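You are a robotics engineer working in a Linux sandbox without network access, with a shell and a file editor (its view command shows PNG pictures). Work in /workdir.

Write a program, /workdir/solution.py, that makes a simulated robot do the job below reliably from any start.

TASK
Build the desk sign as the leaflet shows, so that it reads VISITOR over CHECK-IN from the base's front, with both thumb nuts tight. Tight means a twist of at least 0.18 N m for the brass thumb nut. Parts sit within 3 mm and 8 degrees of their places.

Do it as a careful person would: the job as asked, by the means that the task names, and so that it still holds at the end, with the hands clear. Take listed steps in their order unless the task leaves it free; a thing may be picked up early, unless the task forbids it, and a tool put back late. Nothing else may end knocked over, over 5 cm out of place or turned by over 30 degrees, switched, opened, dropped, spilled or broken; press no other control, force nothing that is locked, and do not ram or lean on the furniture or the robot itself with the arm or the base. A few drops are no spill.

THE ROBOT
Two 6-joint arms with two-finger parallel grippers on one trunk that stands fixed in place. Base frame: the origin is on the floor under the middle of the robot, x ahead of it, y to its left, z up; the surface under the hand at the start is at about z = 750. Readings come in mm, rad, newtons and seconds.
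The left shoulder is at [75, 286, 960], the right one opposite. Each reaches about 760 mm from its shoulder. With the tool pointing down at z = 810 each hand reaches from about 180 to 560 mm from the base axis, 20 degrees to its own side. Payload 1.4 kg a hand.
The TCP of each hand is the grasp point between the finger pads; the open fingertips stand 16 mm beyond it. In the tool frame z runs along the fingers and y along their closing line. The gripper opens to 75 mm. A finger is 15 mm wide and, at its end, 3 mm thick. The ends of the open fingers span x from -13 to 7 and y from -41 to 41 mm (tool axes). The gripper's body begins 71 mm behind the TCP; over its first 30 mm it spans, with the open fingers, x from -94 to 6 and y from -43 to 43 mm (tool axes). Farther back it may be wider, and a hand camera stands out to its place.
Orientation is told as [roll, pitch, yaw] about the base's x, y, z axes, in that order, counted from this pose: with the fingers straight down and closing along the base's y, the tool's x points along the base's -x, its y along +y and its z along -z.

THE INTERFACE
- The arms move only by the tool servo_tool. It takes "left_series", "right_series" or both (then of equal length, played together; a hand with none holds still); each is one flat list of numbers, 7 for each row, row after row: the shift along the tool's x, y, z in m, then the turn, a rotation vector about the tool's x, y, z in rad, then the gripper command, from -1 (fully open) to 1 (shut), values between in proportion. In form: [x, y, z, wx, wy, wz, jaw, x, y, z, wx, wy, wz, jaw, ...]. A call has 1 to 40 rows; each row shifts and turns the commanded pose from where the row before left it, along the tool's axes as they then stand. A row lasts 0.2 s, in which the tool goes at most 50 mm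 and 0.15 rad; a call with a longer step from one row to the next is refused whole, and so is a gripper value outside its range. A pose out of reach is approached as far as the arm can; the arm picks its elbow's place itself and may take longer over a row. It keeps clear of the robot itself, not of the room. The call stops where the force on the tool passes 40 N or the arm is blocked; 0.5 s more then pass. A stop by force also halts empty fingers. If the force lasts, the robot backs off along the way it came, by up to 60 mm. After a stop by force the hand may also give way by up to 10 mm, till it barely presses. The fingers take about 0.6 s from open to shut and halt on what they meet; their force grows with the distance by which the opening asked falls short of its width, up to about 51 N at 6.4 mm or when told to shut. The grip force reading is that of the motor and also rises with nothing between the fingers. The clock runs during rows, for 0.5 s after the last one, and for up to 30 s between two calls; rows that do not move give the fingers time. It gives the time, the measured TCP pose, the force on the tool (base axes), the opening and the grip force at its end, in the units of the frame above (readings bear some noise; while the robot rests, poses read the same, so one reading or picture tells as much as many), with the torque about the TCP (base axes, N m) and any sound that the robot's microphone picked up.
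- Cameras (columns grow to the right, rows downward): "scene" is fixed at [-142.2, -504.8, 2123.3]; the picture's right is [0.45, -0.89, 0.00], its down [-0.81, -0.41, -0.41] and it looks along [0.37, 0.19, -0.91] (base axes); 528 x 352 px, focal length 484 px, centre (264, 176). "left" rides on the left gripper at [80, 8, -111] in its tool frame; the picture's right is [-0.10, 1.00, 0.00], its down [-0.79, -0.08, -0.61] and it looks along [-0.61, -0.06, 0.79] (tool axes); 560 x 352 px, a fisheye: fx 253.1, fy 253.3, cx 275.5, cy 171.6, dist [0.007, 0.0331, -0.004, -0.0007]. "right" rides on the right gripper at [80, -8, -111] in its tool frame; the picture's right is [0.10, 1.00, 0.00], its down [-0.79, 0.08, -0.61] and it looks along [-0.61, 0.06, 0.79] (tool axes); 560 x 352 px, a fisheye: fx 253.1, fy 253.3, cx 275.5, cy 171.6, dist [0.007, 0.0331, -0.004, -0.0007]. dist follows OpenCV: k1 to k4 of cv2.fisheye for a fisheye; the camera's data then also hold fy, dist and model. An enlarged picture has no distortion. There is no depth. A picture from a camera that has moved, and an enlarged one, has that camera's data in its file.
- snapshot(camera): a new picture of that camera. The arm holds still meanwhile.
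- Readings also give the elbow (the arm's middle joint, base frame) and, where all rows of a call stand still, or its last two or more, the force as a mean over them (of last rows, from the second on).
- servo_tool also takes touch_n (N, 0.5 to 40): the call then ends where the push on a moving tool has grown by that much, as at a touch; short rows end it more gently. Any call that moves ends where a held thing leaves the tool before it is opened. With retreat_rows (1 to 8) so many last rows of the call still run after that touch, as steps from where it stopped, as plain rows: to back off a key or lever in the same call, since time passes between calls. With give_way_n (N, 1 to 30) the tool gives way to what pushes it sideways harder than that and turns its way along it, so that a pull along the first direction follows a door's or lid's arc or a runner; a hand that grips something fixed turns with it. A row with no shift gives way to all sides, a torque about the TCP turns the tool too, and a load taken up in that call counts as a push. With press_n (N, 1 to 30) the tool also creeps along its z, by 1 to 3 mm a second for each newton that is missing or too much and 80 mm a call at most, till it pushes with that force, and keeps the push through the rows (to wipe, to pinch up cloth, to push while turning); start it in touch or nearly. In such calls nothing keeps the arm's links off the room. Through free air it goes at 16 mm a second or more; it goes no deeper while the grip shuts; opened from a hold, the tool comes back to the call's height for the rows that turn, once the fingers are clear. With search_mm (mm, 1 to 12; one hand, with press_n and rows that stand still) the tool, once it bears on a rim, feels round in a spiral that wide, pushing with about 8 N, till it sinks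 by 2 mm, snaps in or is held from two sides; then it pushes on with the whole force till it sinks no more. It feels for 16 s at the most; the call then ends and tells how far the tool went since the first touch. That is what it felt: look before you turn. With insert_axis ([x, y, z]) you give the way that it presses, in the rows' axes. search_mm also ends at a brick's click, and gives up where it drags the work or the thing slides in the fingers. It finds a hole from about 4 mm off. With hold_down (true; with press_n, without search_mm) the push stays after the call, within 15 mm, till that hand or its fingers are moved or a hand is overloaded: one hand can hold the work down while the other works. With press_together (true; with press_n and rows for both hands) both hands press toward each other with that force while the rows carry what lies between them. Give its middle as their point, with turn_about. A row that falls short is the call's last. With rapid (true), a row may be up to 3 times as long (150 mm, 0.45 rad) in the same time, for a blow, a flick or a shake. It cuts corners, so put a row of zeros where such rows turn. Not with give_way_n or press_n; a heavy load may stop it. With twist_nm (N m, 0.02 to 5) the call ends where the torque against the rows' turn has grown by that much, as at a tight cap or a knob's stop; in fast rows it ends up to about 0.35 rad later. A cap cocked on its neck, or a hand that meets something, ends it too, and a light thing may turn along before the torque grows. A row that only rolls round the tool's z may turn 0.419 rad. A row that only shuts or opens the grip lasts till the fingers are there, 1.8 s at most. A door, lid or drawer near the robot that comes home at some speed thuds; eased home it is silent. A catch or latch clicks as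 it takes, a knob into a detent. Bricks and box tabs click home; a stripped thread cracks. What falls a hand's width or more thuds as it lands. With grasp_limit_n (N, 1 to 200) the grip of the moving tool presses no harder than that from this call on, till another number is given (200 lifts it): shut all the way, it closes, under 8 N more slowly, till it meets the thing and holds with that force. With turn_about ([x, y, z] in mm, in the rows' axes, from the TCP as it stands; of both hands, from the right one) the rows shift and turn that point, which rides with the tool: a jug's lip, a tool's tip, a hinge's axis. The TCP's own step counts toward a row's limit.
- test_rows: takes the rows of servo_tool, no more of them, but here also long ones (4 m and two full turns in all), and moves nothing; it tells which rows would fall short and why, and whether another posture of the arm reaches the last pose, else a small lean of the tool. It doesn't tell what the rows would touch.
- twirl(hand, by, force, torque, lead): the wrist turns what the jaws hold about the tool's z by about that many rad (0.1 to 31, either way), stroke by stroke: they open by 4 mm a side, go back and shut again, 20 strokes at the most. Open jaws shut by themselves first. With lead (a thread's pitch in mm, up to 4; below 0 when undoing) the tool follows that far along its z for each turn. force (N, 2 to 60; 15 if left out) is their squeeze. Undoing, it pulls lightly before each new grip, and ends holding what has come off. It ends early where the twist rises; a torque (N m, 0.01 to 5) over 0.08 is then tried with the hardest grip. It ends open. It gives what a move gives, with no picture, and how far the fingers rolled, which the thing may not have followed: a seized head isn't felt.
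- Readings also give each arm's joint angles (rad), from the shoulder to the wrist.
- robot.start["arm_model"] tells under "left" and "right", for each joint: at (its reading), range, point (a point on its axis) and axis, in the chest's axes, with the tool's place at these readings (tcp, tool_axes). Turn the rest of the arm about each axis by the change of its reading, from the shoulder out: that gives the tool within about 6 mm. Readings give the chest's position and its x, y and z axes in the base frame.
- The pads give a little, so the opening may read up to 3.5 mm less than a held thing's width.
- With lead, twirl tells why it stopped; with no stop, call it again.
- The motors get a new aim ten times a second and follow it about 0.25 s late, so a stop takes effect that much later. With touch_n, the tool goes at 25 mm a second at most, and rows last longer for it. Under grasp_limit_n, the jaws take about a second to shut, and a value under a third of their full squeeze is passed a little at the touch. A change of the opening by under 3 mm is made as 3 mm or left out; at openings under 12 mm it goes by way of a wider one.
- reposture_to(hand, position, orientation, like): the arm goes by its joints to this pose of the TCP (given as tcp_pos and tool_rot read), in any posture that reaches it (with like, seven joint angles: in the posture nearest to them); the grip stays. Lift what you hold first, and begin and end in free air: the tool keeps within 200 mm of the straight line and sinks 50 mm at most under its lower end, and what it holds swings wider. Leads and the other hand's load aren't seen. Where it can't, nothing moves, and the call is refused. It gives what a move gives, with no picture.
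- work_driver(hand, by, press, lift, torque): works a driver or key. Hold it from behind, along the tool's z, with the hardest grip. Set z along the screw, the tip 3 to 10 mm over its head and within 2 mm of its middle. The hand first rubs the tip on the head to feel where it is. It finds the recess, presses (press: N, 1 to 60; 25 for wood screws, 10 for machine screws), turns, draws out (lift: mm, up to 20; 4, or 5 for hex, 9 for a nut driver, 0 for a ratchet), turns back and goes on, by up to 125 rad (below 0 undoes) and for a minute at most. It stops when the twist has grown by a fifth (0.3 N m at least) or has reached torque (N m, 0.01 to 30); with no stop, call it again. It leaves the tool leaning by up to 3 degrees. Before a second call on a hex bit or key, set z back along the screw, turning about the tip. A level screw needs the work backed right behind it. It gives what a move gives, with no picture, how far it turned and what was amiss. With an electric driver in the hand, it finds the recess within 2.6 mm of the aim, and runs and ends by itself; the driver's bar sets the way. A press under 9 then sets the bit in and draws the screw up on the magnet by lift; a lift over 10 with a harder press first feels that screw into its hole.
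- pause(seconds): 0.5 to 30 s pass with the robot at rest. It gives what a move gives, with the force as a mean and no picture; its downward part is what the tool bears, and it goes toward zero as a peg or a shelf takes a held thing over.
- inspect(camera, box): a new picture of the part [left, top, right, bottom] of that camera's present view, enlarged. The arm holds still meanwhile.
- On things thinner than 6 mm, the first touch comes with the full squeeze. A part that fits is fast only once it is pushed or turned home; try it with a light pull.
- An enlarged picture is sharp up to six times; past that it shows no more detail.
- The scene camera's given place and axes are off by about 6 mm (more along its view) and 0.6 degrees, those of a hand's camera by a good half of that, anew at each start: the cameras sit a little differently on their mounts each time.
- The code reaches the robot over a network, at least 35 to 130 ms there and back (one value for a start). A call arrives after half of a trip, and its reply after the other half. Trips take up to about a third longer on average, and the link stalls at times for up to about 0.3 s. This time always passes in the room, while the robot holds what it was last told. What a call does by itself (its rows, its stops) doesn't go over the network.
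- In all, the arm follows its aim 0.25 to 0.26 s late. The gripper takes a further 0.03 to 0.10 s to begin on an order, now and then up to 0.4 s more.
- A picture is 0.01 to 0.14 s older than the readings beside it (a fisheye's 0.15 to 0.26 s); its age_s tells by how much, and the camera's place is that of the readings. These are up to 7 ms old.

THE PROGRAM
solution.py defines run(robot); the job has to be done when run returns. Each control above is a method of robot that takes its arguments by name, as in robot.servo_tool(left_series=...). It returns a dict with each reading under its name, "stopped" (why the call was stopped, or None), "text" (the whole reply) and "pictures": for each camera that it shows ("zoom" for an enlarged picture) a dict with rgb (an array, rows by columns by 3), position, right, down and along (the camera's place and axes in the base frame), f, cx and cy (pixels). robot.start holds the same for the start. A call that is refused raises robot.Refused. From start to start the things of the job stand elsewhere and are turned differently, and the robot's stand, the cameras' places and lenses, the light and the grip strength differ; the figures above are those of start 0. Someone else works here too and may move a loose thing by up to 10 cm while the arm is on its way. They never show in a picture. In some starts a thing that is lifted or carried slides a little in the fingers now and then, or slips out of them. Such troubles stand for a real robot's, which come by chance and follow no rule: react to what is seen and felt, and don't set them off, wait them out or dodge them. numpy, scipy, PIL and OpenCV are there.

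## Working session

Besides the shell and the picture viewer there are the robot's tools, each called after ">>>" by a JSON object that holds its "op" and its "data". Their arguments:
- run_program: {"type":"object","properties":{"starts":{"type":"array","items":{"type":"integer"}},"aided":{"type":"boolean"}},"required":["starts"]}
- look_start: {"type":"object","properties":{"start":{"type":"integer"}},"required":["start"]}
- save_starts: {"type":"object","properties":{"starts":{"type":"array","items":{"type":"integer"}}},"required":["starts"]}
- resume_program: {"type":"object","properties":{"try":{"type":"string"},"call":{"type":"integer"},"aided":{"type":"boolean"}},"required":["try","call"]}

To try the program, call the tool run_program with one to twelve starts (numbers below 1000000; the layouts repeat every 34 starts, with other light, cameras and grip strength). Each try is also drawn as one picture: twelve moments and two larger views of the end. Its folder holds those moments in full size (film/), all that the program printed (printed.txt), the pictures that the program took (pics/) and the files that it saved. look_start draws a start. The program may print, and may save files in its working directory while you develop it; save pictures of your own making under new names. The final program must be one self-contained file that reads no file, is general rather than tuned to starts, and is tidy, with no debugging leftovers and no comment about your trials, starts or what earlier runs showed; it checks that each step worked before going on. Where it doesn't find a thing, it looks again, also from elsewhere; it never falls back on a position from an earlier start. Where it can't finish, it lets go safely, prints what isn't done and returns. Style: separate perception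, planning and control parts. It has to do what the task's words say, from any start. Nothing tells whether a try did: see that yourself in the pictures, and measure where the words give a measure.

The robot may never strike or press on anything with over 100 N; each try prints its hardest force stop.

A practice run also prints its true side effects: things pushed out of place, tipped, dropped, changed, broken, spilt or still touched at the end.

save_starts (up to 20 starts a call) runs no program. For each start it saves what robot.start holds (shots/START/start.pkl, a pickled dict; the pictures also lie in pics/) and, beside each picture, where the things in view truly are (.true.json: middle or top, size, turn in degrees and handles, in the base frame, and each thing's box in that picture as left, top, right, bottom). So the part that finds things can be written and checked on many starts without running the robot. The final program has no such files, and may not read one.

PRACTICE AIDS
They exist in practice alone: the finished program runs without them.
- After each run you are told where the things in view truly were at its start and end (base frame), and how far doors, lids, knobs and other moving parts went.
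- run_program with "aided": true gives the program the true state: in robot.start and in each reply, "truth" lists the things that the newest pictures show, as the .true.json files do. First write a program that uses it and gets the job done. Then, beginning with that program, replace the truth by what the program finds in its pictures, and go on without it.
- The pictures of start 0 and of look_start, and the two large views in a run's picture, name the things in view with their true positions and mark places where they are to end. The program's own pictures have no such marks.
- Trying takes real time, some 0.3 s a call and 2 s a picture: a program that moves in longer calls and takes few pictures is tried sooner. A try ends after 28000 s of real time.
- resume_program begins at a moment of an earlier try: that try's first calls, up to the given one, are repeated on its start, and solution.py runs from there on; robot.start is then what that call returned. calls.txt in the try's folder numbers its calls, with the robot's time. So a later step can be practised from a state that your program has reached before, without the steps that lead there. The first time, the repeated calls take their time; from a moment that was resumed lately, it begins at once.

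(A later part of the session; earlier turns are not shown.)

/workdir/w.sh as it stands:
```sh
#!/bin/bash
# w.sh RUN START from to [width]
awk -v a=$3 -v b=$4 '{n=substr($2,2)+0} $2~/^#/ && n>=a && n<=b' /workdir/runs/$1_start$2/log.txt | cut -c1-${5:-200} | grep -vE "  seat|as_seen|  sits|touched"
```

```bash
cd /workdir; cat src/30_shapes.py | sed -n 1,320p
```

```text
# ======================================================================================
# Models: the things of the job and the gripper
# ======================================================================================
# Every part's x points away from the reader, its y to the reader's left and its z up.

DESK = 750.0
TILE = np.array([12.0, 30.0, 48.0])
SLOT_SIZE, SLOT_PITCH, SLOT_DEPTH = (13.2, 31.2), 34.0, 7.0
LOWER_ROW, UPPER_ROW = "CHECK-IN", "VISITOR"
HALF_LENGTH, POST_Y = 168.0, 152.0
PLATE_TOP, BASE_TOP = 6.0, 22.0
POST_STEPS = ((8.5, 63.5), (6.0, 119.5), (3.0, 143.5))
POST_TIP = POST_STEPS[-1][1]
NUT_HEAD, NUT_COLLAR, NUT_SEAT = (12.7, -3.0, 8.0), (8.0, -8.0, -3.0), 137.5
TRAY_TOP, TRAY_FLOOR, CRADLE_TOP = 11.0, 5.0, 14.0

# What tells the inner side of an edge from the outer one; from RIDGE on any change will do.
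BLUE, WARM, BRASS, BRIGHT, DARK, DIM, RIDGE, BORE = range(8)
Edges = namedtuple("Edges", "points along inward cue")


def join_edges(parts):
    parts = [Edges(np.zeros((0, 3)), np.zeros((0, 3)), np.zeros((0, 3)), np.zeros(0, int)), *parts]
    return Edges(*(np.concatenate(column) for column in zip(*parts)))


def line_edge(start, end, inward, cue, step=3.0, trim=1.5):
    start, end = np.array(start, float), np.array(end, float)
    length = np.linalg.norm(end - start)
    along = (end - start) / length
    count = max(2, int(length / step))
    points = start + np.linspace(trim, length - trim, count)[:, None] * along
    return Edges(points, np.tile(along, (count, 1)), np.tile(inward, (count, 1)) * 1.0,
                 np.full(count, cue))


def ring_edge(radius, height, centre, cue, outside=False, count=16):
    points = circle(radius, height, count, centre)
    radial = circle(1, 0, count)
    return Edges(points, np.cross(UP, radial), radial if outside else -radial, np.full(count, cue))


def box_outline(eye, low, high, cue, step, bevel=0.0, pinched=None):
    """The edges of a box that bound it as seen from the eye. If it is pinched along an axis, all
    edges in view that run from finger to finger count, and the more."""
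    bounds, axes, parts = np.array([low, high], float), np.eye(3), []
    facing = np.array([eye < bounds[0], eye > bounds[1]])
    for a, b, c in ((0, 1, 2), (0, 2, 1), (1, 2, 0)):
        for i, j in itertools.product((0, 1), (0, 1)):
            faces = int(facing[i, a]) + facing[j, b]
            if faces == 1 or (faces == 2 and c == pinched):
                inward = (1 - 2 * i) * axes[a] + (1 - 2 * j) * axes[b]
                corner = bounds[i, a] * axes[a] + bounds[j, b] * axes[b] + bevel * inward
                style = (DIM if faces == 1 else RIDGE, np.ptp(bounds[:, c]) / 20) if c == pinched else (cue, step)
                parts.append(line_edge(*corner + bounds[:, c, None] * axes[c], inward, *style))
    return parts


def cylinder_outline(eye, radius, bottom, top, centre, cue, step=3.0):
    offset = eye[:2] - centre
    if np.linalg.norm(offset) < radius + 3:
        return []
    parts = []
    for side in (-1, 1):
        angle = heading(offset) + side * np.arccos(radius / np.linalg.norm(offset))
        radial = np.array([np.cos(angle), np.sin(angle), 0])
        foot = np.r_[centre, 0] + radius * radial
        parts.append(line_edge(foot + bottom * UP, foot + top * UP, -radial, cue, step))
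    return parts


def slot_y(index, count):
    return ((count - 1) / 2 - index) * SLOT_PITCH


def slot_rims(count, height):
    x, y = np.array(SLOT_SIZE) / 2
    parts = []
    for middle in slot_y(np.arange(count), count):
        for s in (-1, 1):
            parts.append(line_edge((s * x, middle - y, height), (s * x, middle + y, height),
                                   (s, 0, 0), BRIGHT, 5.0, 3.0))
            parts.append(line_edge((-x, middle + s * y, height), (x, middle + s * y, height),
                                   (0, s, 0), BRIGHT, 3.0, 2.5))
    return parts


class Thing:
    """A rigid part: its pose, its convex pieces and the edges by which it is seen."""

    solids, pinched = (), None
    slack = (0.5 * DEG, 0.5)  # how far it may be off square and off the middle between the pads
    steadiness = 0.016  # the agreement that it takes to believe in a slide, per mm or degree

    def __init__(self, pose):
        self.pose = pose

    @property
    def bulk(self):
        """The pieces that a hand keeps clear of."""
        return self.solids

    @property
    def corners(self):
        return transform(self.pose, np.concatenate([solid.corners for solid in self.solids]))

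    @property
    def place(self):
        return self.pose[:3, 3]

    def distance(self, points):
        local = transform(inverse(self.pose), points)
        return np.min([solid.distance(local) for solid in self.solids], axis=0)


class Tile(Thing):
    """Its origin is its middle; the letter is on the face toward -x."""

    solids = (Solid.box(-TILE / 2, TILE / 2),)
    radius, colour, name = 30.0, "blue", "a tile"
    core = box_corners((-2, -9, -17), (2, 9, 17))
    letter, stood, slack = None, False, (0.05 * DEG, 0.15)

    @property
    def aliases(self):
        """Turns that leave it looking the same, as far as is known. One that was found standing
        keeps its upper end."""
        same = not self.stood and (self.letter is None or self.letter in SAME_UPSIDE_DOWN)
        return [np.eye(4), *[frame(rot_x(np.pi))] * same]

    def pose_like(self, other):
        """Of the poses in which it fills the same room, the one most like another."""
        poses = [self.pose @ np.diag([x, y, x * y, 1]) for x in (1, -1) for y in (1, -1)]
        return max(poses, key=lambda pose: np.trace(pose[:3, :3].T @ other[:3, :3]))

    def outline(self, eye):
        return join_edges(box_outline(eye, -TILE / 2, TILE / 2, BLUE, 3.0, 0.25, self.pinched))


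class Nut(Thing):
    """Its origin is its middle; z runs from the collar to the knurled head."""

    solids = (Solid.cylinder(*NUT_HEAD), Solid.cylinder(*NUT_COLLAR))
    radius, colour, name = 16.0, "brass", "a thumb nut"
    core = circle(8, 3, 8)
    aliases = [frame(rot_z(angle * DEG)) for angle in range(0, 360, 15)]

    def pose_like(self, other):
        """Its pose with its y level, so that the fingers can close along it."""
        axis = self.pose[:3, 2]
        level = unit(np.cross(UP, axis)) if abs(axis[2]) < 0.9999 else other[:3, 1] * (1, 1, 0)
        return frame(np.c_[np.cross(unit(level), axis), unit(level), axis], self.place)

    def outline(self, eye):
        parts = []
        for radius, bottom, top in (NUT_HEAD, NUT_COLLAR):
            parts += cylinder_outline(eye, radius, bottom, top, (0, 0), BRASS, 2.0)
            for height, up in ((bottom, -1), (top, 1)):
                ring = ring_edge(radius, height, (0, 0), BRASS, count=32)
                bounds = ((eye[2] - height) * up > 0) != (((ring.points - eye) * ring.inward).sum(1) > 0)
                ring = ring._replace(inward=ring.inward - up * UP)
                parts.append(Edges(*(column[bounds] for column in ring)))
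        edges = join_edges(parts)
        beyond = eye + 2 * (edges.points - 0.5 * edges.inward - eye)
        bounds = ~np.any([solid.hides(eye, beyond) for solid in self.solids], axis=0)
        bores = [ring_edge(3.1, height, (0, 0), BORE, count=24)
                 for height in (NUT_HEAD[2], NUT_COLLAR[1]) if unit(eye - height * UP)[2] * np.sign(height) > 0.25]
        return join_edges([Edges(*(column[bounds] for column in edges)), *bores])


class Tray(Thing):
    """A flat block with a grid of slots and the peg for a nut."""

    solids = (Solid.box((-100, -85, 0), (100, 85, TRAY_TOP)),
              *(Solid.cylinder(2.5, TRAY_TOP, TRAY_TOP + 9, (-75, y)) for y in (-52, 0)))
    slots = [(x, y) for x in (75, 0) for y in (-52, 0, 52)] + [(-75, 52)]
    radius = 135.0


class Cradle(Thing):
    """A plate with two bars, across which the rails lie side by side."""

    solids = (Solid.box((-52, -98, 0), (52, 98, 4)),
              *(Solid.box((-52, y - 8, 0), (52, y + 8, CRADLE_TOP)) for y in (-90, 90)))
    radius = 115.0


class Leaflet(Thing):
    """A leaning board; its origin is the middle of its foot."""

    face = frame(rot_y(30 * DEG))
    solids = (Solid(np.r_[transform(face, box_corners((0, -212, 0), (6, 212, 308))),
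                          box_corners((0, -212, 0), (170, 212, 0))]),)
    radius = 380.0
    plan_middle, plan_half = np.array([0, -100, 51.0]), np.array([0, 92.4, 22.4])

    def outline(self, eye):
        """The edges of the sign's dark plan, which is printed at the lower right."""
        ways = np.array([(0, -1, -1), (0, 1, -1), (0, 1, 1), (0, -1, 1)])
        corners = transform(self.face, self.plan_middle + ways * self.plan_half)
        return join_edges([line_edge(a, b, corners.mean(0) - (a + b) / 2, DARK, 5.0)
                           for a, b in zip(corners, np.roll(corners, 1, 0))])


class Stand(Thing):
    """The slab on which the robot's arms stand; it reaches over the desk's edge."""

    bounds = ((-100, -435, 800), (160, 435, 860))
    solids = (Solid.box(*bounds), Solid.cylinder(60, 860, 1010, (60, -300)),
              Solid.cylinder(60, 860, 1010, (60, 300)))
    radius = 1200.0

    def outline(self, eye):
        edges = join_edges(box_outline(eye, *self.bounds, DARK, 15.0))
        return Edges(*(column[edges.points[:, 0] > 90] for column in edges))


class Base(Thing):
    """Its origin is on the desk, under the middle of the row of slots."""

    radius = 230.0
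    posts = [(0.0, -POST_Y), (0.0, POST_Y)]
    strip = ((-20, -HALF_LENGTH, PLATE_TOP), (20, HALF_LENGTH, BASE_TOP))
    solids = (Solid.box(*strip), Solid.box((-45, -172, 0), (45, 172, PLATE_TOP)),
              *(Solid.cylinder(radius, BASE_TOP, top, post)
                for post in posts for radius, top in POST_STEPS))
    bulk = (*solids, *(Solid.cylinder(6, BASE_TOP, POST_TIP, post) for post in posts))
    row, height = LOWER_ROW, BASE_TOP
    rims = slot_rims(len(row), height)

    def outline(self, eye):
        parts = box_outline(eye, *self.strip, WARM, 8.0) + self.rims
        for post in self.posts:
            bottom = BASE_TOP
            for radius, top in POST_STEPS:
                parts += cylinder_outline(eye, radius, bottom, top - 1, post, WARM)
                bottom = top
        return join_edges(parts)


class Rail(Thing):
    """Its origin is the middle of its underside."""

    radius, colour, row, steadiness = 170.0, "wood", UPPER_ROW, 0.004
    core = np.c_[np.tile((-9, 9), 12), np.linspace(-160, 160, 24), np.full(24, 9)]
    aliases = [np.eye(4), frame(rot_z(np.pi))]

    def __init__(self, pose, slotted):
        super().__init__(pose)
        self.slotted, self.name = slotted, "the slotted rail" if slotted else "the top rail"
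        self.seat = POST_STEPS[0 if slotted else 1][1]
        self.height, self.hole = (14.0, 6.65) if slotted else (10.0, 3.75)
        self.bounds = ((-14, -HALF_LENGTH, 0), (14, HALF_LENGTH, self.height))
        self.solids = (Solid.box(*self.bounds),)
        self.rims = [ring_edge(self.hole, self.height, post, BRIGHT, True) for post in Base.posts]
        if slotted:
            self.rims += slot_rims(len(self.row), self.height)

    def outline(self, eye):
        return join_edges(box_outline(eye, *self.bounds, WARM, 8.0) + self.rims)


class Fingertips(Thing):
    """The open fingers as their own camera sees them; they tell how it is mounted."""

    def __init__(self, picture):
        self.picture = picture

    @property
    def pose(self):
        return self.picture.tool

    def outline(self, eye):
        parts = []
        for s in (-1, 1):
            parts += [line_edge((6.9, s * 40.15, 12), (7, s * 43.65, -8), (0, -s, 0), DARK, 2, 0),
                      line_edge((7, s * 46.8, -18), (7, s * 57.7, -44), (0, -s, 0), DARK, 2.8, 0),
                      line_edge((-14.2, s * 37.5, 6), (-30.2, s * 37.5, -18), (0, s, 0), DARK, 2.8, 0),
                      line_edge((5.9, s * 38.5, 16), (5.9, s * 39.3, 16), (0, 0, -1), DARK, 0.25, 0)]
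        return join_edges(parts)


FINGER_SECTIONS = ((16, -8, 3), (-10, -26, 6.5), (-48, -58, 22), (-60, -94, 23))


@functools.lru_cache(maxsize=None)
def gripper_solids(gap):
    """The fingers and the body, in the tool's frame."""
    def slab(z, back, thickness, side):
        return [(x, side * (gap / 2 + t), z) for x in (back, 7) for t in (0, thickness)]

    fingers = [Solid(slab(*lower, side) + slab(*upper, side))
               for side in (-1, 1) for lower, upper in zip(FINGER_SECTIONS, FINGER_SECTIONS[1:])]
    width = max(43, gap / 2 + 23)
    return fingers + [Solid.box((-94, -width, -101), (7, width, -60)),
                      Solid.cylinder(32, -200, -101, (-44, 0))]


def arc(centre, radii, start, end):
    angles = np.linspace(start, end, 24) * DEG
    return list(np.c_[np.cos(angles), np.sin(angles)] * radii + centre)


STROKES = {
    "-": [[(-5, 0), (5, 0)]],
    "C": [arc((1, 0), (8.3, 11.7), 35, 325)],
    "E": [[(7, 11.5), (-6.5, 11.5), (-6.5, -11.5), (7, -11.5)], [(-6.5, 0), (4.5, 0)]],
    "H": [[(-7.3, 11.5), (-7.3, -11.5)], [(7.3, 11.5), (7.3, -11.5)], [(-7.3, 0), (7.3, 0)]],
    "I": [[(0, 11.5), (0, -11.5)]],
    "K": [[(-6.5, 11.5), (-6.5, -11.5)], [(7.3, 11.5), (-6.5, -2)], [(-2, 2), (7.5, -11.5)]],
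    "N": [[(-7.3, -11.5), (-7.3, 11.5), (7.3, -11.5), (7.3, 11.5)]],
    "O": [arc((0, 0), (8.3, 11.7), 0, 360)],
    "R": [[(-6, -11.5), (-6, 11.5), *arc((1, 5.7), 5.8, 90, -90), (-6, 0)], [(0, 0), (7, -11.5)]],
    "S": [arc((0, 5.8), (6.5, 5.8), 25, 270) + arc((0, -5.8), (6.5, 5.8), 90, -155)],
    "T": [[(-8, 11.5), (8, 11.5)], [(0, 11.5), (0, -11.5)]],
    "V": [[(-8.3, 11.5), (0, -11.5), (8.3, 11.5)]],
}
SAME_UPSIDE_DOWN = "-HINOS"
```

```bash
cd /workdir; ./w.sh 034 46 745 830 230 | head -30; sed -n '668,677p' runs/040_start70/calls.txt | cut -c1-250; cat runs/040_start70/printed.txt | head; grep -h "TROUBLE" runs/03[2-9]_*/log.txt runs/040_*/log.txt | cut -d' ' -f1- | sed 's/^ *[0-9.]* #[0-9]* TROUBLE //' | sed 's/ None <.*//; s/ [A-Z][a-zA-Z-]*@.*//' | cut -c1-70 | sort | uniq -c | sort -rn | head -40
```

```text
 1545.7 #750 STEP put_rail False
 1545.7 #750  pick right Rail@[ 404 -186  764] [ 403.5 -186.3  763.9] z[ 0. -0.  1.] yaw1 w28 z[ 0.  0. -1.] tip[   0. -115.   -6.] c0.0
 1552.6 #752   confirm Rail@[ 404 -184  764] fit 0.89 [-0.  -0.   0.   0.7  2.7 -0.2] OK 1
 1560.5 #756    trim 1.6
 1563.3 #758   held gap 27.3
 1565.4 #759   REPLY t: 1565.4 | left_tcp_pos: [201.5, 524.0, 985.8] | left_tool_rot: [0.009, -0.014, 0.965] | left_wrist_force: [-0.6, -1.4, -0.7] | left_moment: [-0.01, 0.04, -0.02] | left_finger_gap: 75.0 | left_grasp_force: 0.
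 1565.4 #759 TROUBLE the right arm stopped: stopped in row 5 (right hand): the held thing left the tool; the commanded pose is now the measured one None < send follow _go travel reach put_rail
 1565.4 #759 STEP recover
 1571.4 #763  search Rail [ 357.94 -190.79  904.88]
 1571.4 #763  survey
 1650.4 #809  now ['Nut@[259  66 771]', 'Nut@[ 298 -504  771]', 'Rail@[ 400 -191  764]']
 1650.4 #809 STEP put_rail False
 1650.4 #809  pick right Rail@[ 400 -191  764] [ 400.  -190.5  763.7] z[ 0. -0.  1.] yaw1 w28 z[ 0.  0. -1.] tip[   0. -115.   -6.] c0.0
 1666.6 #811   confirm Rail@[ 401 -190  764] fit 0.86 [0.  0.  0.1 0.7 0.6 0.1] OK 1
 1673.9 #815   held gap 27.3
 1679.7 #818   in hand fit 0.76 (tool axes) [-0.  -0.4 -0.1  0.7  0.3 -0.4]
 1688.2 #822    trim 1.6
 1690.2 #823   mount [142.5 150.7] gap 27.3
 1694.5 #824   mount [139.9 149.5] gap 27.3
 1696.7 #825   mount [139.5 137.9] gap 27.3
 1699.7 #826   mount [138.2 136.3] gap 27.3
 1703.3 #828   mount [122.4 121.8] gap 27.3
668 1356.7 s servo_tool
669 1358.5 s servo_tool
670 1360.1 s servo_tool
671 1361.3 s servo_tool
672 1363.1 s servo_tool
673 1363.2 s snapshot
674 1366.2 s servo_tool
675 1367.0 s servo_tool
676 1368.2 s servo_tool
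677 1370.4 s servo_tool
t 2179 recoveries 9 due 5 the top rail
     58 the sign is not seen where it should be
     24 a rail is not found
     16 there is no way to take a thumb nut
     15 a tile is not where it was
      8 there is no way to take the top rail
      8 no tile K is found
      6 there is no place for the slotted rail
      6 the tile has turned in the fingers
      5 a tile is not between the fingers
      4 there is no way to take the slotted rail
      4 the right arm stopped: it fell short
      4 a tile can't be made out
      3 the rail doesn't sit on its seat
      3 the left arm stopped: stopped in row 3 (left hand): the force on the t
      2 there is no place for a tile
      2 the right arm stopped: stopped in row 5 (right hand): the held thing l
      2 the right arm stopped: stopped in row 18 (right hand): the held thing 
      2 the left arm stopped: stopped in row 19 (left hand): the held thing le
      2 the left arm stopped: stopped in row 1 (left hand): the held thing lef
      2 the left arm finds no way
      2 a tile is not seen in the hand
      2 a thumb nut is not between the fingers
      1 tile E doesn't sit in its slot
      1 tile C doesn't sit in its slot
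      1 the right arm stopped: stopped in row 8 (right hand): the held thing l
      1 the right arm stopped: stopped in row 7 (right hand): the held thing l
      1 the right arm stopped: stopped in row 6 (right hand): the held thing l
      1 the right arm stopped: stopped in row 3 (right hand): the held thing l
      1 the right arm stopped: stopped in row 20 (right hand): the held thing 
      1 the right arm stopped: stopped in row 16 (right hand): the held thing 
      1 the right arm stopped: stopped in row 14 (right hand): the held thing 
      1 the right arm stopped: stopped in row 13 (right hand): the held thing 
      1 the right arm stopped: stopped in row 12 (right hand): the held thing 
      1 the right arm stopped: stopped in row 1 (right hand): the held thing l
      1 the rail doesn't go over the posts
      1 the left arm stopped: stopped in row 9 (left hand): the held thing lef
      1 the left arm stopped: stopped in row 8 (left hand): the force on the t
      1 the left arm stopped: stopped in row 4 (left hand): the force on the t
      1 the left arm stopped: stopped in row 18 (left hand): the held thing le
      1 the left arm stopped: stopped in row 17 (left hand): the held thing le
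```

```bash
cd /workdir; cat src/50_find.py src/60_scene.py
```

```text
# ======================================================================================
# Perception: finding the things
# ======================================================================================

WORK_LOW, WORK_HIGH = np.array([100.0, -860.0]), np.array([800.0, 600.0])
LOW_SPOTS, HIGH_SPOTS = (19, 8, 32), (75, 95)  # heights of things on the desk, and on the sign
STOREY = POST_STEPS[1][1] - POST_STEPS[0][1]


def level_grid(height, step, low=WORK_LOW, high=WORK_HIGH):
    x, y = np.meshgrid(np.arange(low[0], high[0], step), np.arange(low[1], high[1], step),
                       indexing="ij")
    return np.stack([x, y, np.full_like(x, height)], -1)


def poll(pictures, name, points, far=480.0, things=()):
    """In how many pictures each point is seen, and in what share of them it has that colour."""
    views, hits = np.zeros(points.shape[:-1]), np.zeros(points.shape[:-1])
    for picture in pictures:
        near = ((points - picture.eye)**2).sum(-1) < far**2
        if near.any():
            seen, hit = picture.shows(name, points[near])
            clear = ~picture.hidden(points[near], things)
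            views[near] += seen & clear
            hits[near] += hit & clear
    return views, hits / np.maximum(views, 1)


def shades(pictures, points, far):
    """The log brightness of the points in each picture, masked where they aren't seen."""
    layers = []
    for picture in pictures:
        seen = picture.shows("open", points)[0] & (((points - picture.eye)**2).sum(-1) < far**2)
        grey = np.log(sample(picture.rgb.mean(2), picture.project(points)) + 6)
        layers.append(np.ma.array(grey, mask=~seen))
    return np.ma.stack(layers)


def match_pattern(evidence, grid, pattern, yaws, apart, count):
    """The best poses on the desk of a pattern in a map, with their scores."""
    step = grid[1, 0, 0] - grid[0, 0, 0]
    offsets = level_grid(0, step, (-190, -190), (190.5, 190.5))
    best, turn = np.full(evidence.shape, -np.inf), np.zeros(evidence.shape)
    for yaw in yaws:
        kernel = sum(weight * region / region.sum() for weight, region
                     in pattern(*np.moveaxis(offsets @ rot_z(yaw), 2, 0)[:2]))
        score = cv2.filter2D(evidence.astype(np.float32), -1, kernel.astype(np.float32),
                             borderType=cv2.BORDER_CONSTANT)
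        turn[score > best] = yaw
        best = np.maximum(best, score)
    matches = []
    for _ in range(count):
        cell = np.unravel_index(best.argmax(), best.shape)
        pose = frame(rot_z(turn[cell]), (*grid[cell][:2], DESK))
        matches.append((best[cell], pose))
        best[np.all(np.abs(transform(inverse(pose), grid)[..., :2]) < apart, axis=-1)] = -np.inf
    return matches


def wood_strips(pictures, half_width, height, yaws):
    """Poses on the desk of the long wooden strips, the most distinct first."""
    def pattern(x, y):
        across, along = np.abs(x) - half_width, np.abs(y) - HALF_LENGTH
        return ((1.0, (across < 0) & (along < 0)), (-0.8, (np.abs(across - 11) < 9) & (along < 0)),
                (-0.2, (across < 0) & (np.abs(along - 11) < 9)))

    grid = level_grid(DESK + height, 2.0)
    near_views, near_share = poll(pictures, "wood", grid)
    views, share = poll(pictures, "wood", grid, 750.0)
    evidence = (2 * np.where(near_views > 0, near_share, share) - 1) * (views > 0)
    return [pose for score, pose in match_pattern(evidence, grid, pattern, yaws, (24, 300), 6)
            if score > 0.6]


def find_base(pictures):
    """The strip that bears the posts."""
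    def post_score(pose):
        scores = []
        for post in Base.posts:
            around = level_grid(0, 3.0, (-9, -9), (10, 10)) + (*post, 0)
            points = transform(pose, around[:, :, None] + np.arange(30, 110, 10)[:, None] * UP)
            scores.append(poll(pictures, "brass", points)[1].mean(-1).max())
        return max(scores) + min(scores)

    strips = wood_strips(pictures, 20, BASE_TOP - 6, np.arange(-45, 46, 1.5) * DEG)
    scores = [post_score(pose) for pose in strips]
    return Base(strips[np.argmax(scores)]) if scores and max(scores) > 0.5 else None


def find_rails(pictures, base):
    """The rails that lie about: for each kind the one that fits best."""
    found = {}
    for pose in wood_strips(pictures, 14, 20, np.arange(-90, 90, 1.5) * DEG):
        if np.abs(transform(inverse(base.pose), pose[:3, 3])[0]) < 25:
            continue
        rails = [Rail(raised(pose, 14), slotted) for slotted in (False, True)]
        fits = [refine(rail, pictures, [base], (8, 5, 3, 2), LEVEL, 650) for rail in rails]
        slotted = int(fits[1] > 0.6 and fits[1] > fits[0] - 0.15)
        if fits[slotted] > max(0.5, found.get(slotted, (0,))[0]):
            found[slotted] = fits[slotted], rails[slotted]
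    return [rail for _, rail in found.values()]


def find_on_posts(thing, pictures, base, others):
    """A list that holds the rail or the nut if it hangs on the posts, and else nothing."""
    def agreement_at(pose):
        thing.pose = base.pose @ pose
        return agreement(sight_all(pictures, [thing], 4, others))

    if isinstance(thing, Nut):
        poses = [shift(*post, height) for post in Base.posts for height in NUT_SEAT + np.arange(0, 15, 3.5)]
        poses = [pose for pose in poses if all(other.distance(transform(base.pose @ pose, (8, 0, 0))) > 0
                                               for other in others if isinstance(other, Nut))]
    else:
        heights = np.arange(thing.seat, POST_TIP, 7.0)
        poses = [frame(rot_x((far - near) / (2 * POST_Y)), (near + far) / 2 * UP)
                 for near in heights for far in heights if abs(far - near) < 40]
    if not poses:
        return []
    thing.pose = base.pose @ max(poses, key=agreement_at)
    spread = np.r_[2 * DEG, 2 * DEG, 0.3 * DEG, 1.0, 1.0, 4.0]
    return [thing] if refine(thing, pictures, others, (4, 3, 2), spread, 650, UNSURE) > 0.55 else []


def find_trays(pictures):
    def pattern(x, y):
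        inside = np.maximum(np.abs(x) - 100, np.abs(y) - 85)
        slot = np.min([np.maximum(np.abs(x - a) - 6.5, np.abs(y - b) - 15.5) for a, b in Tray.slots], 0)
        return ((-1.0, slot < 0), (1.0, (slot > 1) & (slot < 8)),
                (1.0, np.abs(inside + 4) < 3), (-1.0, np.abs(inside - 4) < 3))

    grid = level_grid(DESK + TRAY_TOP, 2.0)
    layers = shades(pictures, grid, 430.0)
    detail = np.ma.stack([layer - cv2.blur(layer.data, (15, 15)) for layer in layers])
    evidence = np.clip(detail.mean(0).filled(0), -0.12, 0.12)
    matches = match_pattern(evidence, grid, pattern, np.arange(-30, 31, 1.5) * DEG, (170, 150), 2)
    return [Tray(pose) for score, pose in matches if score > 0.1]


def find_leaflet(pictures, base):
    """The leaning plane behind the base that shows the leaflet's dark plan of the sign."""
    def board(x, y, yaw):
        return base.pose @ frame(rot_z(yaw), (x, y, 0))

    step, low = 4.0, np.array([130.0, -330.0, 0.0])
    volume = np.stack([level_grid(z, step, low[:2], (450, 260)) for z in np.arange(0, 84, step)], 2)
    layers = shades(pictures, transform(base.pose, volume), 620.0)
    shade = (layers - np.ma.median(layers.reshape(len(layers), -1), axis=1)[:, None, None, None])
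    shade = shade.mean(0).filled(0)
    y, z = (a.ravel() for a in np.meshgrid(np.arange(-215, -4, 5.0), np.arange(18, 90, 3.0)))
    border = (np.abs(np.c_[y, z] - Leaflet.plan_middle[1:]) - Leaflet.plan_half[1:]).max(1)
    dark, light = np.abs(border + 4) < 3, np.abs(border - 5) < 4
    probes = transform(Leaflet.face, np.c_[0 * y, y, z][dark | light])
    weights = (light / light.sum() - dark / dark.sum())[dark | light]
    places = level_grid(0, 3.0, (150, -90), (350, 110)).reshape(-1, 3)
    results = []
    for yaw in np.arange(-20, 21, 2) * DEG:
        cells = (places[:, None] + probes @ rot_z(yaw).T - low) / step
        scores = ndimage.map_coordinates(shade, np.moveaxis(cells, 2, 0), order=1) @ weights
        results.append((scores.max(), *places[scores.argmax(), :2], yaw))
    score, *where = max(results)
    if score < 0.25:
        return None
    leaflet = Leaflet(board(*where))
    refine(leaflet, pictures, [base], (8, 5, 3, 2), ON_LEVEL, 650)
    return leaflet


def settled(pose, within=5 * DEG):
    """The pose set level if it is nearly so, and whether it was."""
    axis = np.abs(pose[2, :3]).argmax()
    upright = pose[:3, axis] * np.sign(pose[2, axis])
    if upright[2] < np.cos(within):
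        return pose, False
    turn = unit(np.cross(upright, UP)) * np.arccos(min(upright[2], 1))
    return nudged(pose, np.r_[turn, 0, 0, 0]), True


def coloured_spots(pictures, colour, known, heights):
    """Spots that have the colour in nearly all the pictures that show them."""
    spots = []
    for height in heights:
        grid = level_grid(DESK + height, 3.0)
        views, share = poll(pictures, colour, grid, 520.0)
        marked = (views >= 2) & (share > 0.65)
        for thing in known:
            marked[marked] = thing.distance(grid[marked]) > 5
        labels = ndimage.label(marked)[0]
        weight = ndimage.uniform_filter(marked * 1.0, 5) * marked
        while weight.max() > 0.35:
            cell = np.unravel_index(weight.argmax(), weight.shape)
            around = (np.linalg.norm(grid - grid[cell], axis=-1) < 30) & (labels == labels[cell])
            spot = grid[around].mean(0)
            weight[around] = 0
            if all(np.linalg.norm((spot - other)[:2]) > 22 for other in spots):
                spots.append(spot)
    return spots


class Hull:
    """The volume around a spot that has a colour in all pictures."""

    STEP = 2.5

    def __init__(self, pictures, colour, spot):
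        self.floor = DESK + STOREY * (spot[2] - DESK > STOREY)
        self.low = np.r_[spot[:2] - 50, self.floor - 10]
        heights = np.arange(self.low[2], spot[2] + 55, self.STEP)
        volume = np.stack([level_grid(z, self.STEP, self.low, self.low + 101) for z in heights], 2)
        self.share = np.clip((poll(pictures, colour, volume, 520.0)[1] - 0.4) / 0.5, 0, 1)

    def fill(self, inside, shell, axes, origins):
        """For many poses, how well a shape's inner points are in and its outer points are out."""
        points = np.einsum("nij,pj->inp", axes, np.r_[inside, shell]) + origins.T[:, :, None]
        values = ndimage.map_coordinates(self.share, (points - self.low[:, None, None]) / self.STEP,
                                         order=1)
        sunk = np.maximum(self.floor + 1 - points[2, :, :len(inside)].min(1), 0)
        return values[:, :len(inside)].mean(1) - 0.7 * values[:, len(inside):].mean(1) - 0.05 * sunk

    def best_pose(self, inside, shell, axes, origins, spread):
        """Improve the best of these poses by random steps; gives its score and the pose."""
        random = np.random.default_rng(0)
        for scale in (1, 0.8, 0.6, 0.4, 0.25):
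            parents = np.repeat(np.argsort(-self.fill(inside, shell, axes, origins))[:5], 30)
            steps = random.normal(0, scale, (len(parents), 6)) * spread
            steps[::30] = 0
            axes = Rotation.from_rotvec(steps[:, :3]).as_matrix() @ axes[parents]
            origins = origins[parents] + steps[:, 3:]
        scores = self.fill(inside, shell, axes, origins)
        return scores.max(), frame(axes[scores.argmax()], origins[scores.argmax()])


def tile_guesses(hull, spot, plain):
    """Likely poses of a tile: standing, on its side, flat, and leaning."""
    lattice = np.array(list(itertools.product((-1, 0, 1), (-1, -0.4, 0.4, 1), (-1, -0.5, 0, 0.5, 1))))
    inside = lattice * (TILE / 2 - 2)
    shell = np.concatenate([np.where(np.arange(3) == k, lattice * (TILE / 2 + 3.5), inside)[
        np.abs(lattice[:, k]) == 1] for k in range(3)])
    random, count, level, leaning = np.random.default_rng(0), 500, [], []
    rests = [(np.eye(3), 26), (np.eye(3), 37), (np.eye(3), 46), (rot_x(np.pi / 2), 17), (rot_x(np.pi / 2), 27),
             (rot_y(np.pi / 2), 6), (rot_y(np.pi / 2), 17), (rot_y(np.pi / 2), 27)]
    for rest, height in rests[:1 if plain else None]:
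        axes = Rotation.from_euler("z", random.uniform(0, np.pi, count)).as_matrix() @ rest
        origins = np.c_[spot[:2] + random.uniform(-13, 13, (count, 2)), np.full(count, hull.floor + height)]
        level.append((*hull.best_pose(inside, shell, axes, origins, np.r_[0, 0, 0.15, 2.5, 2.5, 0]), LEVEL))
        if not plain and height < 30:
            leaning.append((*hull.best_pose(inside, shell, axes, origins, np.r_[[0.2] * 3, [3.0] * 3]), FREE))
    return level[:1] + sorted(level[1:], key=lambda g: -g[0]) + sorted(leaning, key=lambda g: -g[0])


def nut_guesses(hull, spot, plain):
    """Likely poses of a nut: upright, and with its axis in other directions."""
    inside = np.r_[circle(10.5, 6, 10), circle(10.5, -1, 10), circle(5, 3, 5), circle(7, -6, 8)]
    shell = np.r_[circle(16, 6, 12), circle(16, -1, 12), circle(7, 11, 6), circle(13, -7, 8),
                  circle(6, -11, 5)]
    random, count, guesses = np.random.default_rng(0), 200, []
    turns = [rot_z(yaw * DEG) @ rot_y(tilt * DEG)
             for tilt in (45, 90, 135) for yaw in range(0, 360, 45)] + [rot_y(np.pi)]
    for turn in [np.eye(3), *turns * (not plain)]:
        origins = np.c_[spot[:2] + random.uniform(-9, 9, (count, 2)), hull.floor + random.uniform(8, 32, count)]
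        pose = hull.best_pose(inside, shell, np.tile(turn, (count, 1, 1)), origins, np.r_[0, 0, 0, 2, 2, 2])
        guesses.append((*pose, FREE if guesses else LEVEL))
    return guesses[:1] + sorted(guesses[1:], key=lambda g: -g[0])[:12]


def fit_at(kind, pictures, spot, others, plain=False, wobble=None):
    """The tile or nut at a spot, with how well it agrees; the plainest pose that fits wins."""
    guess = tile_guesses if kind is Tile else nut_guesses
    guesses = guess(Hull(pictures, kind.colour, spot), spot, plain)
    top, best = max(guess[0] for guess in guesses), (0.0, None)
    for number, (score, pose, spread) in enumerate(guesses):
        if score < max(0.25, top - 0.25 if number else 0):
            continue
        thing = kind(pose)
        fit = refine(thing, pictures, others, (4, 2.5, 2), spread, wobble=wobble)
        if fit > best[0] + (0.06 if spread is FREE and best[1] and settled(best[1].pose)[1] else 0):
            best = fit, thing
        if best[0] > 0.78:
            break
    return best


def find_loose(kind, pictures, others, plain=False, least=0.3, wobble=None, heights=LOW_SPOTS):
    """The tiles, or the nuts, that the pictures show besides those among the other things."""
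    found = []
    known = [t for t in others if isinstance(t, (kind, Leaflet)) or (kind is Nut and isinstance(t, Base))]
    pictures = [picture.blind_to([t for t in others if isinstance(t, kind)]) for picture in pictures]
    for spot in coloured_spots(pictures, kind.colour, known, heights):
        if any(thing.distance(spot) < 3 for thing in found):
            continue
        fit, thing = fit_at(kind, pictures, spot, [*others, *found], plain, wobble)
        if fit > least and all(t.distance(thing.place) > 3 for t in [*found, *known]):
            found.append(thing)
    return found


def grounded(thing):
    """A thing's pose, moved onto the desk if it seems to lie in it or just over it."""
    lift = thing.corners[:, 2].min() - DESK
    return raised(thing.pose, -lift) if lift < 2 else thing.pose


def resting(thing):
    """What is expected of a thing's pose: level if it nearly is so, on the desk if near it."""
    pose, level = settled(thing.pose, 4 * DEG)
    if not level:
        return thing.pose, FREE
    lift = pose[2, 3] - DESK - (np.abs(pose[2, :3]) @ TILE / 2 if isinstance(thing, Tile) else 0)
    if isinstance(thing, Base) or (isinstance(thing, Tile) and abs(lift) < 2):
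        return raised(pose, -lift), ON_LEVEL
    return pose, LEVEL


def sight_all(pictures, things, reach, others=()):
    return [p.sight(thing, reach, [*things, *others]) for p in pictures for thing in things
            if np.linalg.norm(p.eye - thing.place) < 480 + min(thing.radius, 170)]


def calibrate_arm(arm, pictures):
    """Fit one arm's errors to its own pictures; gives its fingers' sighting and its base."""
    def standing(tile):
        return raised(settled(tile.pose)[0], SPOT_HEIGHT - 2 - tile.place[2]), UPRIGHT

    fingers = sight_fingers(arm, pictures)
    align_roughly(arm, pictures)
    tiles = find_loose(Tile, pictures, [], plain=True, least=0.4)
    for reach in (5, 4, 3):
        sightings = sight_all(pictures, tiles, reach)
        adjust([fingers, *sightings], {t: standing(t) for t in tiles}, [arm], tolerance=reach)
        tiles = [t for t in tiles if agreement([s for s in sightings if s.thing is t]) > 0.4]
    base = find_base(pictures)
    if base is not None:
        refine(base, pictures, tiles, (10, 6, 4), np.r_[[2 * DEG] * 3, [10.0] * 3], 700)
        level = frame(rot_z(heading(base.pose[:3, 0])), (*base.place[:2], DESK))
        for reach in (4, 3):
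            loose = {base: (level, ON_LEVEL), **{t: standing(t) for t in tiles}}
            sightings = sight_all(pictures, [base, *tiles], reach)
            adjust([fingers, *sightings], loose, [arm], tolerance=reach)
        if agreement([s for s in sightings if s.thing is base]) < 0.3:
            base = None
    return fingers, base


# ======================================================================================
# Perception: the scene
# ======================================================================================

PART_COUNTS = {Tile: len(LOWER_ROW + UPPER_ROW), Nut: 2, Rail: 2}
ON_SPOT = np.r_[1e-5, 1e-5, 1 * DEG, 3.0, 3.0, 1.0]


class Scene:
    """What is on the desk: the base, other things that stay, loose parts and built-in parts."""

    def __init__(self, surveys):
        """Fit the arms and all things to the pictures of both arms, the leading arm's first."""
        fingers, bases = zip(*(calibrate_arm(arm, pictures) for arm, pictures in surveys.items()))
        if None in bases:
            raise Trouble("the base is not seen")
        self.base, self.loose, self.built = bases[0], [], []
        for arm, base in zip(surveys, bases):
            arm.carry(self.base.pose @ inverse(base.pose))
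        pictures = sum(surveys.values(), [])
        for picture in pictures:
            picture.update()
        self.trays = find_trays(pictures)
        self.fixtures = [*self.trays, *filter(None, [find_leaflet(pictures, self.base)])]
        self.loose += find_rails(pictures, self.base)
        self.loose += find_loose(Tile, pictures, self.things())
        fitted = [self.base, *self.loose]
        for reach in (3, 2):
            sightings = sight_all(pictures, fitted, reach, self.fixtures)
            adjust([*fingers, *sightings], {thing: resting(thing) for thing in fitted}, list(surveys))
        self.loose += find_loose(Nut, pictures, self.things())
        for tile in self.all_loose(Tile):
            guess_face(tile, pictures, self.things(tile))
        self.stand = Stand(np.eye(4))
        refine(self.stand, pictures, [], (20, 10, 5, 3), ON_LEVEL, 1500)
        self.extent = ConvexHull(np.concatenate(
            [thing.corners for thing in [self.base, *self.trays, *self.loose]])[:, :2]).equations
        self.fixtures += [self.stand, *map(self._cradle_under, self.all_loose(Rail))]

    def _cradle_under(self, rail):
        yaw = np.arctan(np.tan(heading(rail.pose[:3, 0])))
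        return Cradle(frame(rot_z(yaw), (*rail.place[:2], DESK)) @ shift(-31 if rail.slotted else 31, 0, 0))

    def things(self, *without):
        return [t for t in [self.base, *self.fixtures, *self.loose, *self.built] if t not in without]

    def all_loose(self, kind):
        return [thing for thing in self.loose if isinstance(thing, kind)]

    def lacks(self, kind):
        return sum(isinstance(thing, kind) for thing in self.things()) < PART_COUNTS[kind]

    def in_the_way(self):
        """The loose things that lie where the sign is being built."""
        room = Solid.box((-36, -HALF_LENGTH - 2, BASE_TOP - 2), (36, HALF_LENGTH + 2, POST_TIP))
        return [t for t in self.loose if room.distance(transform(inverse(self.base.pose), t.corners)).min() < 0]

    def on_posts(self, thing):
        """Whether a post passes through a thing."""
        axes = np.array([(*post, height) for post in Base.posts for height in np.arange(BASE_TOP, POST_TIP + 1, 2)])
        return not isinstance(thing, Tile) and thing.distance(transform(self.base.pose, axes)).min() < 0

    def neighbours(self, thing):
        """The loose tiles and nuts near a thing, the nearest first."""
        near = [t for t in self.loose if t is not thing and not isinstance(t, Rail) and thing.distance(t.place) < 110]
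        return sorted(near, key=lambda other: thing.distance(other.place))

    def forget(self, thing):
        self.loose = [t for t in self.loose if t is not thing]
        self.built = [t for t in self.built if t is not thing]

    def loosen(self, thing):
        self.forget(thing)
        self.loose.append(thing)

    def build_in(self, thing, pose):
        self.forget(thing)
        self.built.append(thing)
        thing.pose = pose

    def gone(self, pictures, views):
        """The loose things whose colour is missing where they should be."""
        def is_gone(thing):
            core = transform(thing.pose, thing.core)
            count, share = poll(pictures, thing.colour, core, 400.0, self.things(thing))
            return count.mean() >= 0.8 * views and share[count > 0].mean() < 0.55

        return [thing for thing in self.loose if is_gone(thing)]

    def update(self, pictures):
        """Forget what is gone, and find what is lacking."""
        for thing in self.gone(pictures, 2):
            self.forget(thing)
        for slotted in {True, False} - {thing.slotted for thing in self.things() if isinstance(thing, Rail)}:
            self.loose += (find_on_posts(Rail(None, slotted), pictures, self.base, self.things())
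                           or [rail for rail in find_rails(pictures, self.base) if rail.slotted == slotted])
        for tile in self._find_new(Tile, pictures):
            guess_face(tile, pictures, self.things())
            self.loose.append(tile)
        if self.lacks(Nut):
            self.loose += find_on_posts(Nut(None), pictures, self.base, self.things())
            self.loose += self._find_new(Nut, pictures)

    def _find_new(self, kind, pictures):
        """The tiles, or the nuts, that lie on the desk or on the sign and aren't known yet."""
        def is_borne(thing):
            return (thing.corners[:, 2].min() < DESK + 35
                    or any(part.distance(thing.place) < thing.radius for part in [self.base, *self.built]))

        heights = LOW_SPOTS + HIGH_SPOTS * bool(self.built)
        found = find_loose(kind, pictures, self.things(), least=0.45, wobble=UNSURE, heights=heights)
        for thing in found:
            thing.pose = grounded(thing)
        return list(filter(is_borne, found))

    def find_sign(self, pictures):
        """Find the base anew; what is built on it goes along."""
        sign = [self.base, *self.built]
        places = [inverse(self.base.pose) @ thing.pose for thing in sign]

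        def move_to(pose):
            for thing, place in zip(sign, places):
                thing.pose = pose @ place

        def fit_from(pose):
            for reach in (14, 8, 4, 2):
                move_to(pose)
                fit, pose = refine(self.base, pictures, self.built, [reach], ON_LEVEL, 650), self.base.pose
            return fit, pose

        starts = [base.pose for base in (self.base, find_base(pictures)) if base is not None]
        move_to(max(map(fit_from, starts), key=lambda result: result[0])[1])

    def confirm(self, thing, pictures):
        """Whether close pictures show a loose thing about where it was; if so, correct its place."""
        yaw_shows = np.hypot(*thing.pose[:2, 2]) if isinstance(thing, Nut) else 1.0
        seen, spread = copy.copy(thing), np.r_[1e-5, 1e-5, 1e-5 + 6 * DEG * yaw_shows, 9.0, 9.0, 0.5]
        fit = refine(seen, pictures, self.things(thing), (7, 4, 2), spread, wobble=UNSURE)
        turn, move = np.linalg.norm(difference(thing.pose, seen.pose).reshape(2, 3), axis=1)
        if fit < 0.5 or turn > 12 * DEG or move > 10:
            return False
        thing.pose = seen.pose
        return True

    def expected(self, thing, host, picture, suspect=None):
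        """The pose that a part of the sign should have for the camera that took this picture. The
        host tells it; if too little of that shows, the base or a rail other than the suspect one."""
        guides = [part for part in [*self.built[::-1], self.base] if isinstance(part, (Base, Rail))]
        for guide in dict.fromkeys(part for part in [host, *guides] if part is not suspect):
            seen = copy.copy(guide)
            if refine(seen, [picture], self.things(guide), (4, 2, 1), ON_SPOT) > 0.3:
                return seen.pose @ inverse(guide.pose) @ thing.pose
        raise Trouble("the sign is not seen where it should be", self.base)

    def as_seen(self, host, picture):
        """A copy of the base or of a built-in rail, placed as it lies for that camera."""
        seen = copy.copy(host)
        seen.pose = self.expected(host, host, picture)
        return seen

    def sits(self, tile, host, picture):
        """Whether a built-in tile shows its letter at the right place; None if it can't be seen."""
        offset = letter_offset(tile.letter, self.expected(tile, host, picture), picture, self.things(tile))
        return None if offset is None else bool(np.all(np.abs(offset) <= (2.5, 5.0)))

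    def rise(self, thing, point, host, picture):
        """How far a point of a built-in part is seen over its place; inf if the part isn't there."""
        seen = copy.copy(thing)
        seen.pose = expected = self.expected(thing, host, picture, suspect=thing)
        lever = max(np.linalg.norm(point), 60.0)
        spread = np.r_[2.0 / lever, 1 * DEG, 0.5 / lever, 0.5, 2.0, 3.0]
        fit = refine(seen, [picture], self.things(thing), (6, 3, 1.5), spread)
        return (transform(seen.pose, point) - transform(expected, point))[2] if fit > 0.4 else np.inf


def find_in_hand(thing, grip, picture, others):
    """Where a held thing is in the tool's frame. It may have slid along the pads; the farther,
    the better that has to explain the picture."""
    def fit_from(slide, reaches, scale):
        thing.pose = picture.tool @ twist_frame(slide) @ grip
        turn, aside = thing.slack
        spread = np.r_[turn, scale * DEG, turn, scale, aside, scale]
        fit = refine(thing, [picture], others, reaches, spread_along(picture.tool, spread))
        change = difference(picture.tool @ grip, thing.pose)
        turned, moved = np.linalg.norm(change[:3]) / DEG, np.linalg.norm(change[3:])
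        return fit - thing.steadiness * (turned + moved) - 0.025 * scale, fit, thing.pose

    found = [fit_from(np.zeros(6), (3, 2, 1), 1.0)]
    if found[0][1] < 0.7:
        found += [fit_from(np.array([0, turn * DEG, 0, x, 0, z]), (6, 3, 2, 1), 3.0)
                  for turn in (0, -15, 15) for x, z in ((0, 0), (-6, 0), (6, 0), (0, -6), (0, 6), (0, 12))]
    _, fit, thing.pose = max(found, key=lambda result: result[0])
    if fit < 0.35:
        raise Trouble(f"{thing.name} is not seen in the hand")
    return inverse(picture.tool) @ thing.pose
```

```bash
cd /workdir; grep -h "mount\|STEP put_rail\|rise Rail" runs/040_start82/log.txt | cut -c1-140 | head -70; for s in 68 73 76; do echo; grep -h "mount" runs/040_start$s/log.txt | cut -c1-140; done
```

```text
  772.5 #385 STEP put_rail True
  803.6 #400   mount [  0.9  -0.9 139.1  -1.1  -1.9 163.6] gap 27.5
  807.0 #401   mount [ -1.    0.3 137.9  -0.8   0.2 136.1] gap 27.5
  810.0 #402   mount [ -0.3   0.2 137.5   1.7   0.2 134. ] gap 27.5
  817.1 #406   mount [  0.   -1.6 114.3  -1.3  -1.8 126.5] gap 27.5
  819.9 #407   mount [ -0.5  -0.6 114.3   0.3  -0.7 111.9] gap 27.5
  822.9 #408   mount [ -0.3  -0.6 113.9   0.7  -0.6 109.2] gap 27.5
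  828.0 #410   mount [-0.6 -0.5 63.  -0.6 -0.5 61.9] gap 27.5
  839.1 #415   rise Rail@[ 309 -250  813] -0.5 fit 0.96
  844.9 #417   rise Rail@[ 309 -250  813] -0.3 fit 0.87
 1312.0 #655 STEP put_rail False
 1339.0 #668   mount [ -0.5  -1.8 138.3  -1.3  -2.8 162.5] gap 27.4
 1342.6 #669   mount [ -0.4  -0.1 138.8  -0.6  -0.1 139.3] gap 27.3
 1345.6 #670   mount [  0.1  -0.1 138.    2.9  -0.1 138.2] gap 27.3
 1349.3 #672   mount [ -0.2  -1.  122.1   1.4  -1.  121.5] gap 27.3
 1359.0 #677   rise Rail@[ 309 -250  869] 0.6 fit 0.85
 1362.5 #679   rise Rail@[ 309 -250  869] 5.1 fit 0.44
 1365.3 #681   rise Rail@[ 309 -250  869] inf fit 0.20
 1368.6 #683   rise Rail@[ 309 -250  869] inf fit 0.19
 1446.3 #732 STEP put_rail False
 1494.0 #751   mount [  0.1  -1.1 139.5  -1.9  -2.  163.2] gap 27.3
 1497.3 #752   mount [ -1.3   0.7 139.1  -0.5   0.7 139.6] gap 27.3
 1500.3 #753   mount [ -1.3   0.5 139.7   0.8   0.5 137.8] gap 27.3
 1504.0 #755   mount [ -1.2  -0.2 121.6   0.2  -0.2 121.5] gap 27.3
 1513.6 #760   rise Rail@[ 309 -250  869] 0.9 fit 0.84
 1517.1 #762   rise Rail@[ 309 -250  869] 4.9 fit 0.43
 1519.9 #764   rise Rail@[ 309 -250  869] inf fit 0.15
 1523.3 #766   rise Rail@[ 309 -250  869] inf fit 0.20
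 1603.2 #815 STEP put_rail False
 1707.2 #873 STEP put_rail False
 1816.2 #922 STEP put_rail False
 1910.2 #971 STEP put_rail False
 2006.6 #1020 STEP put_rail False
 2101.9 #1069 STEP put_rail False
 2193.3 #1118 STEP put_rail False
 2222.8 #1133   mount [  0.2  -1.5 138.1  -0.4  -2.5 163.1] gap 27.3
 2226.6 #1134   mount [ -0.2  -0.7 137.3   1.7  -0.7 134.9] gap 27.3
 2229.9 #1135   mount [ -0.2  -0.3 138.3   0.5  -0.3 135.6] gap 27.3
 2233.2 #1137   mount [ -0.7  -0.8 120.1  -0.8  -0.8 118.3] gap 27.3
 2240.7 #1142   rise Rail@[ 309 -250  869] -0.4 fit 0.90
 2245.8 #1144   rise Rail@[ 309 -250  869] -0.2 fit 0.87

  856.3 #409   mount [  0.6  -1.8 137.8  -0.4  -2.8 162.6] gap 27.3
  859.7 #410   mount [ -0.   -0.2 138.5   2.1  -0.2 139.3] gap 27.3
  862.8 #411   mount [  0.4   0.4 138.1   2.    0.4 137.7] gap 27.3
  870.5 #415   mount [ -0.8  -1.5 118.1  -1.5  -1.7 130.3] gap 27.3
  872.3 #416   mount [ -0.1  -0.1 113.9   0.7  -0.3 126.6] gap 27.3
  875.4 #417   mount [  0.2  -0.7 114.5   1.3  -0.7 114.4] gap 27.6
  878.4 #418   mount [  0.4  -0.9 113.5   0.4  -0.9 110. ] gap 27.6
  884.0 #420   mount [ 0.2 -0.8 63.1 -0.5 -0.8 61.2] gap 27.6
 1347.4 #651   mount [  0.7  -2.3 138.6  -0.3  -3.2 162. ] gap 27.3
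 1350.7 #652   mount [  1.1  -1.2 138.7   2.5  -1.2 134.8] gap 27.3
 1353.8 #653   mount [  1.   -1.  137.    3.5  -1.1 133. ] gap 27.3
 1357.3 #655   mount [ -0.2  -0.7 118.8   0.9  -0.7 118.2] gap 27.3

  818.2 #407   mount [  1.3  -1.5 140.2   1.1  -2.5 164.6] gap 27.5
  821.2 #408   mount [  0.1  -0.5 137.    0.9  -0.5 134.2] gap 27.5
  824.2 #409   mount [  1.4   0.3 139.    1.    0.3 135.5] gap 27.5
  836.4 #416   mount [  2.3  -1.4 118.5   1.9  -1.6 130.5] gap 27.5
  838.1 #417   mount [  2.4   0.8 118.1  -0.2   0.6 130.7] gap 27.5
  840.3 #418   mount [  2.6  -5.1 118.2   2.3  -5.2 124.6] gap 27.5
  846.2 #422   mount [  0.2  -1.6 113.3   1.1  -1.9 126.6] gap 27.5
  848.8 #423   mount [ -0.5  -0.3 113.2  -0.9  -0.3 110.9] gap 27.5
  851.9 #424   mount [ -0.3  -0.3 113.2  -0.1  -0.4 109.9] gap 27.5
  856.7 #426   mount [ 0.7  0.3 62.5 -0.5  0.3 62.7] gap 27.5
 1399.2 #704   mount [  0.4  -1.5 139.   -0.9  -2.5 164.1] gap 27.2
 1402.2 #705   mount [ -0.4  -0.3 136.8  -0.1  -0.3 134.4] gap 27.2
 1405.0 #706   mount [ -0.7  -0.4 137.5  -0.8  -0.4 134.1] gap 27.2
 1408.5 #708   mount [ -0.3   0.2 118.8  -0.4   0.2 119.2] gap 27.2

  868.5 #424   mount [  0.5  -0.8 139.8  -2.2  -1.8 163.2] gap 27.6
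  871.5 #425   mount [ -0.3   1.3 137.2   1.7   1.3 134.6] gap 27.6
  874.5 #426   mount [ -2.3   0.3 137.9  -0.4   0.3 134.8] gap 27.6
  879.2 #429   mount [  0.2  -1.4 114.9   0.1  -1.7 127.9] gap 27.6
  882.0 #430   mount [ -0.4   0.1 112.8  -0.6   0.1 112.9] gap 27.6
  885.0 #431   mount [ -0.2   0.1 113.7   0.3   0.1 111.3] gap 27.6
  890.2 #433   mount [-0.5 -0.2 62.8  0.4 -0.2 63.1] gap 27.6
 1366.6 #675   mount [  1.9  -1.7 142.6   1.   -2.6 166.1] gap 27.4
 1368.4 #676   mount [  1.5   0.9 139.5   0.4  -0.  163.3] gap 27.4
 1371.6 #677   mount [  1.9  -1.  137.9   1.3  -1.  136. ] gap 27.4
 1374.6 #678   mount [  1.8  -0.6 138.4   3.1  -0.6 134.9] gap 27.4
 1378.2 #680   mount [  1.1  -1.1 119.4   1.9  -1.1 122.1] gap 27.4
```

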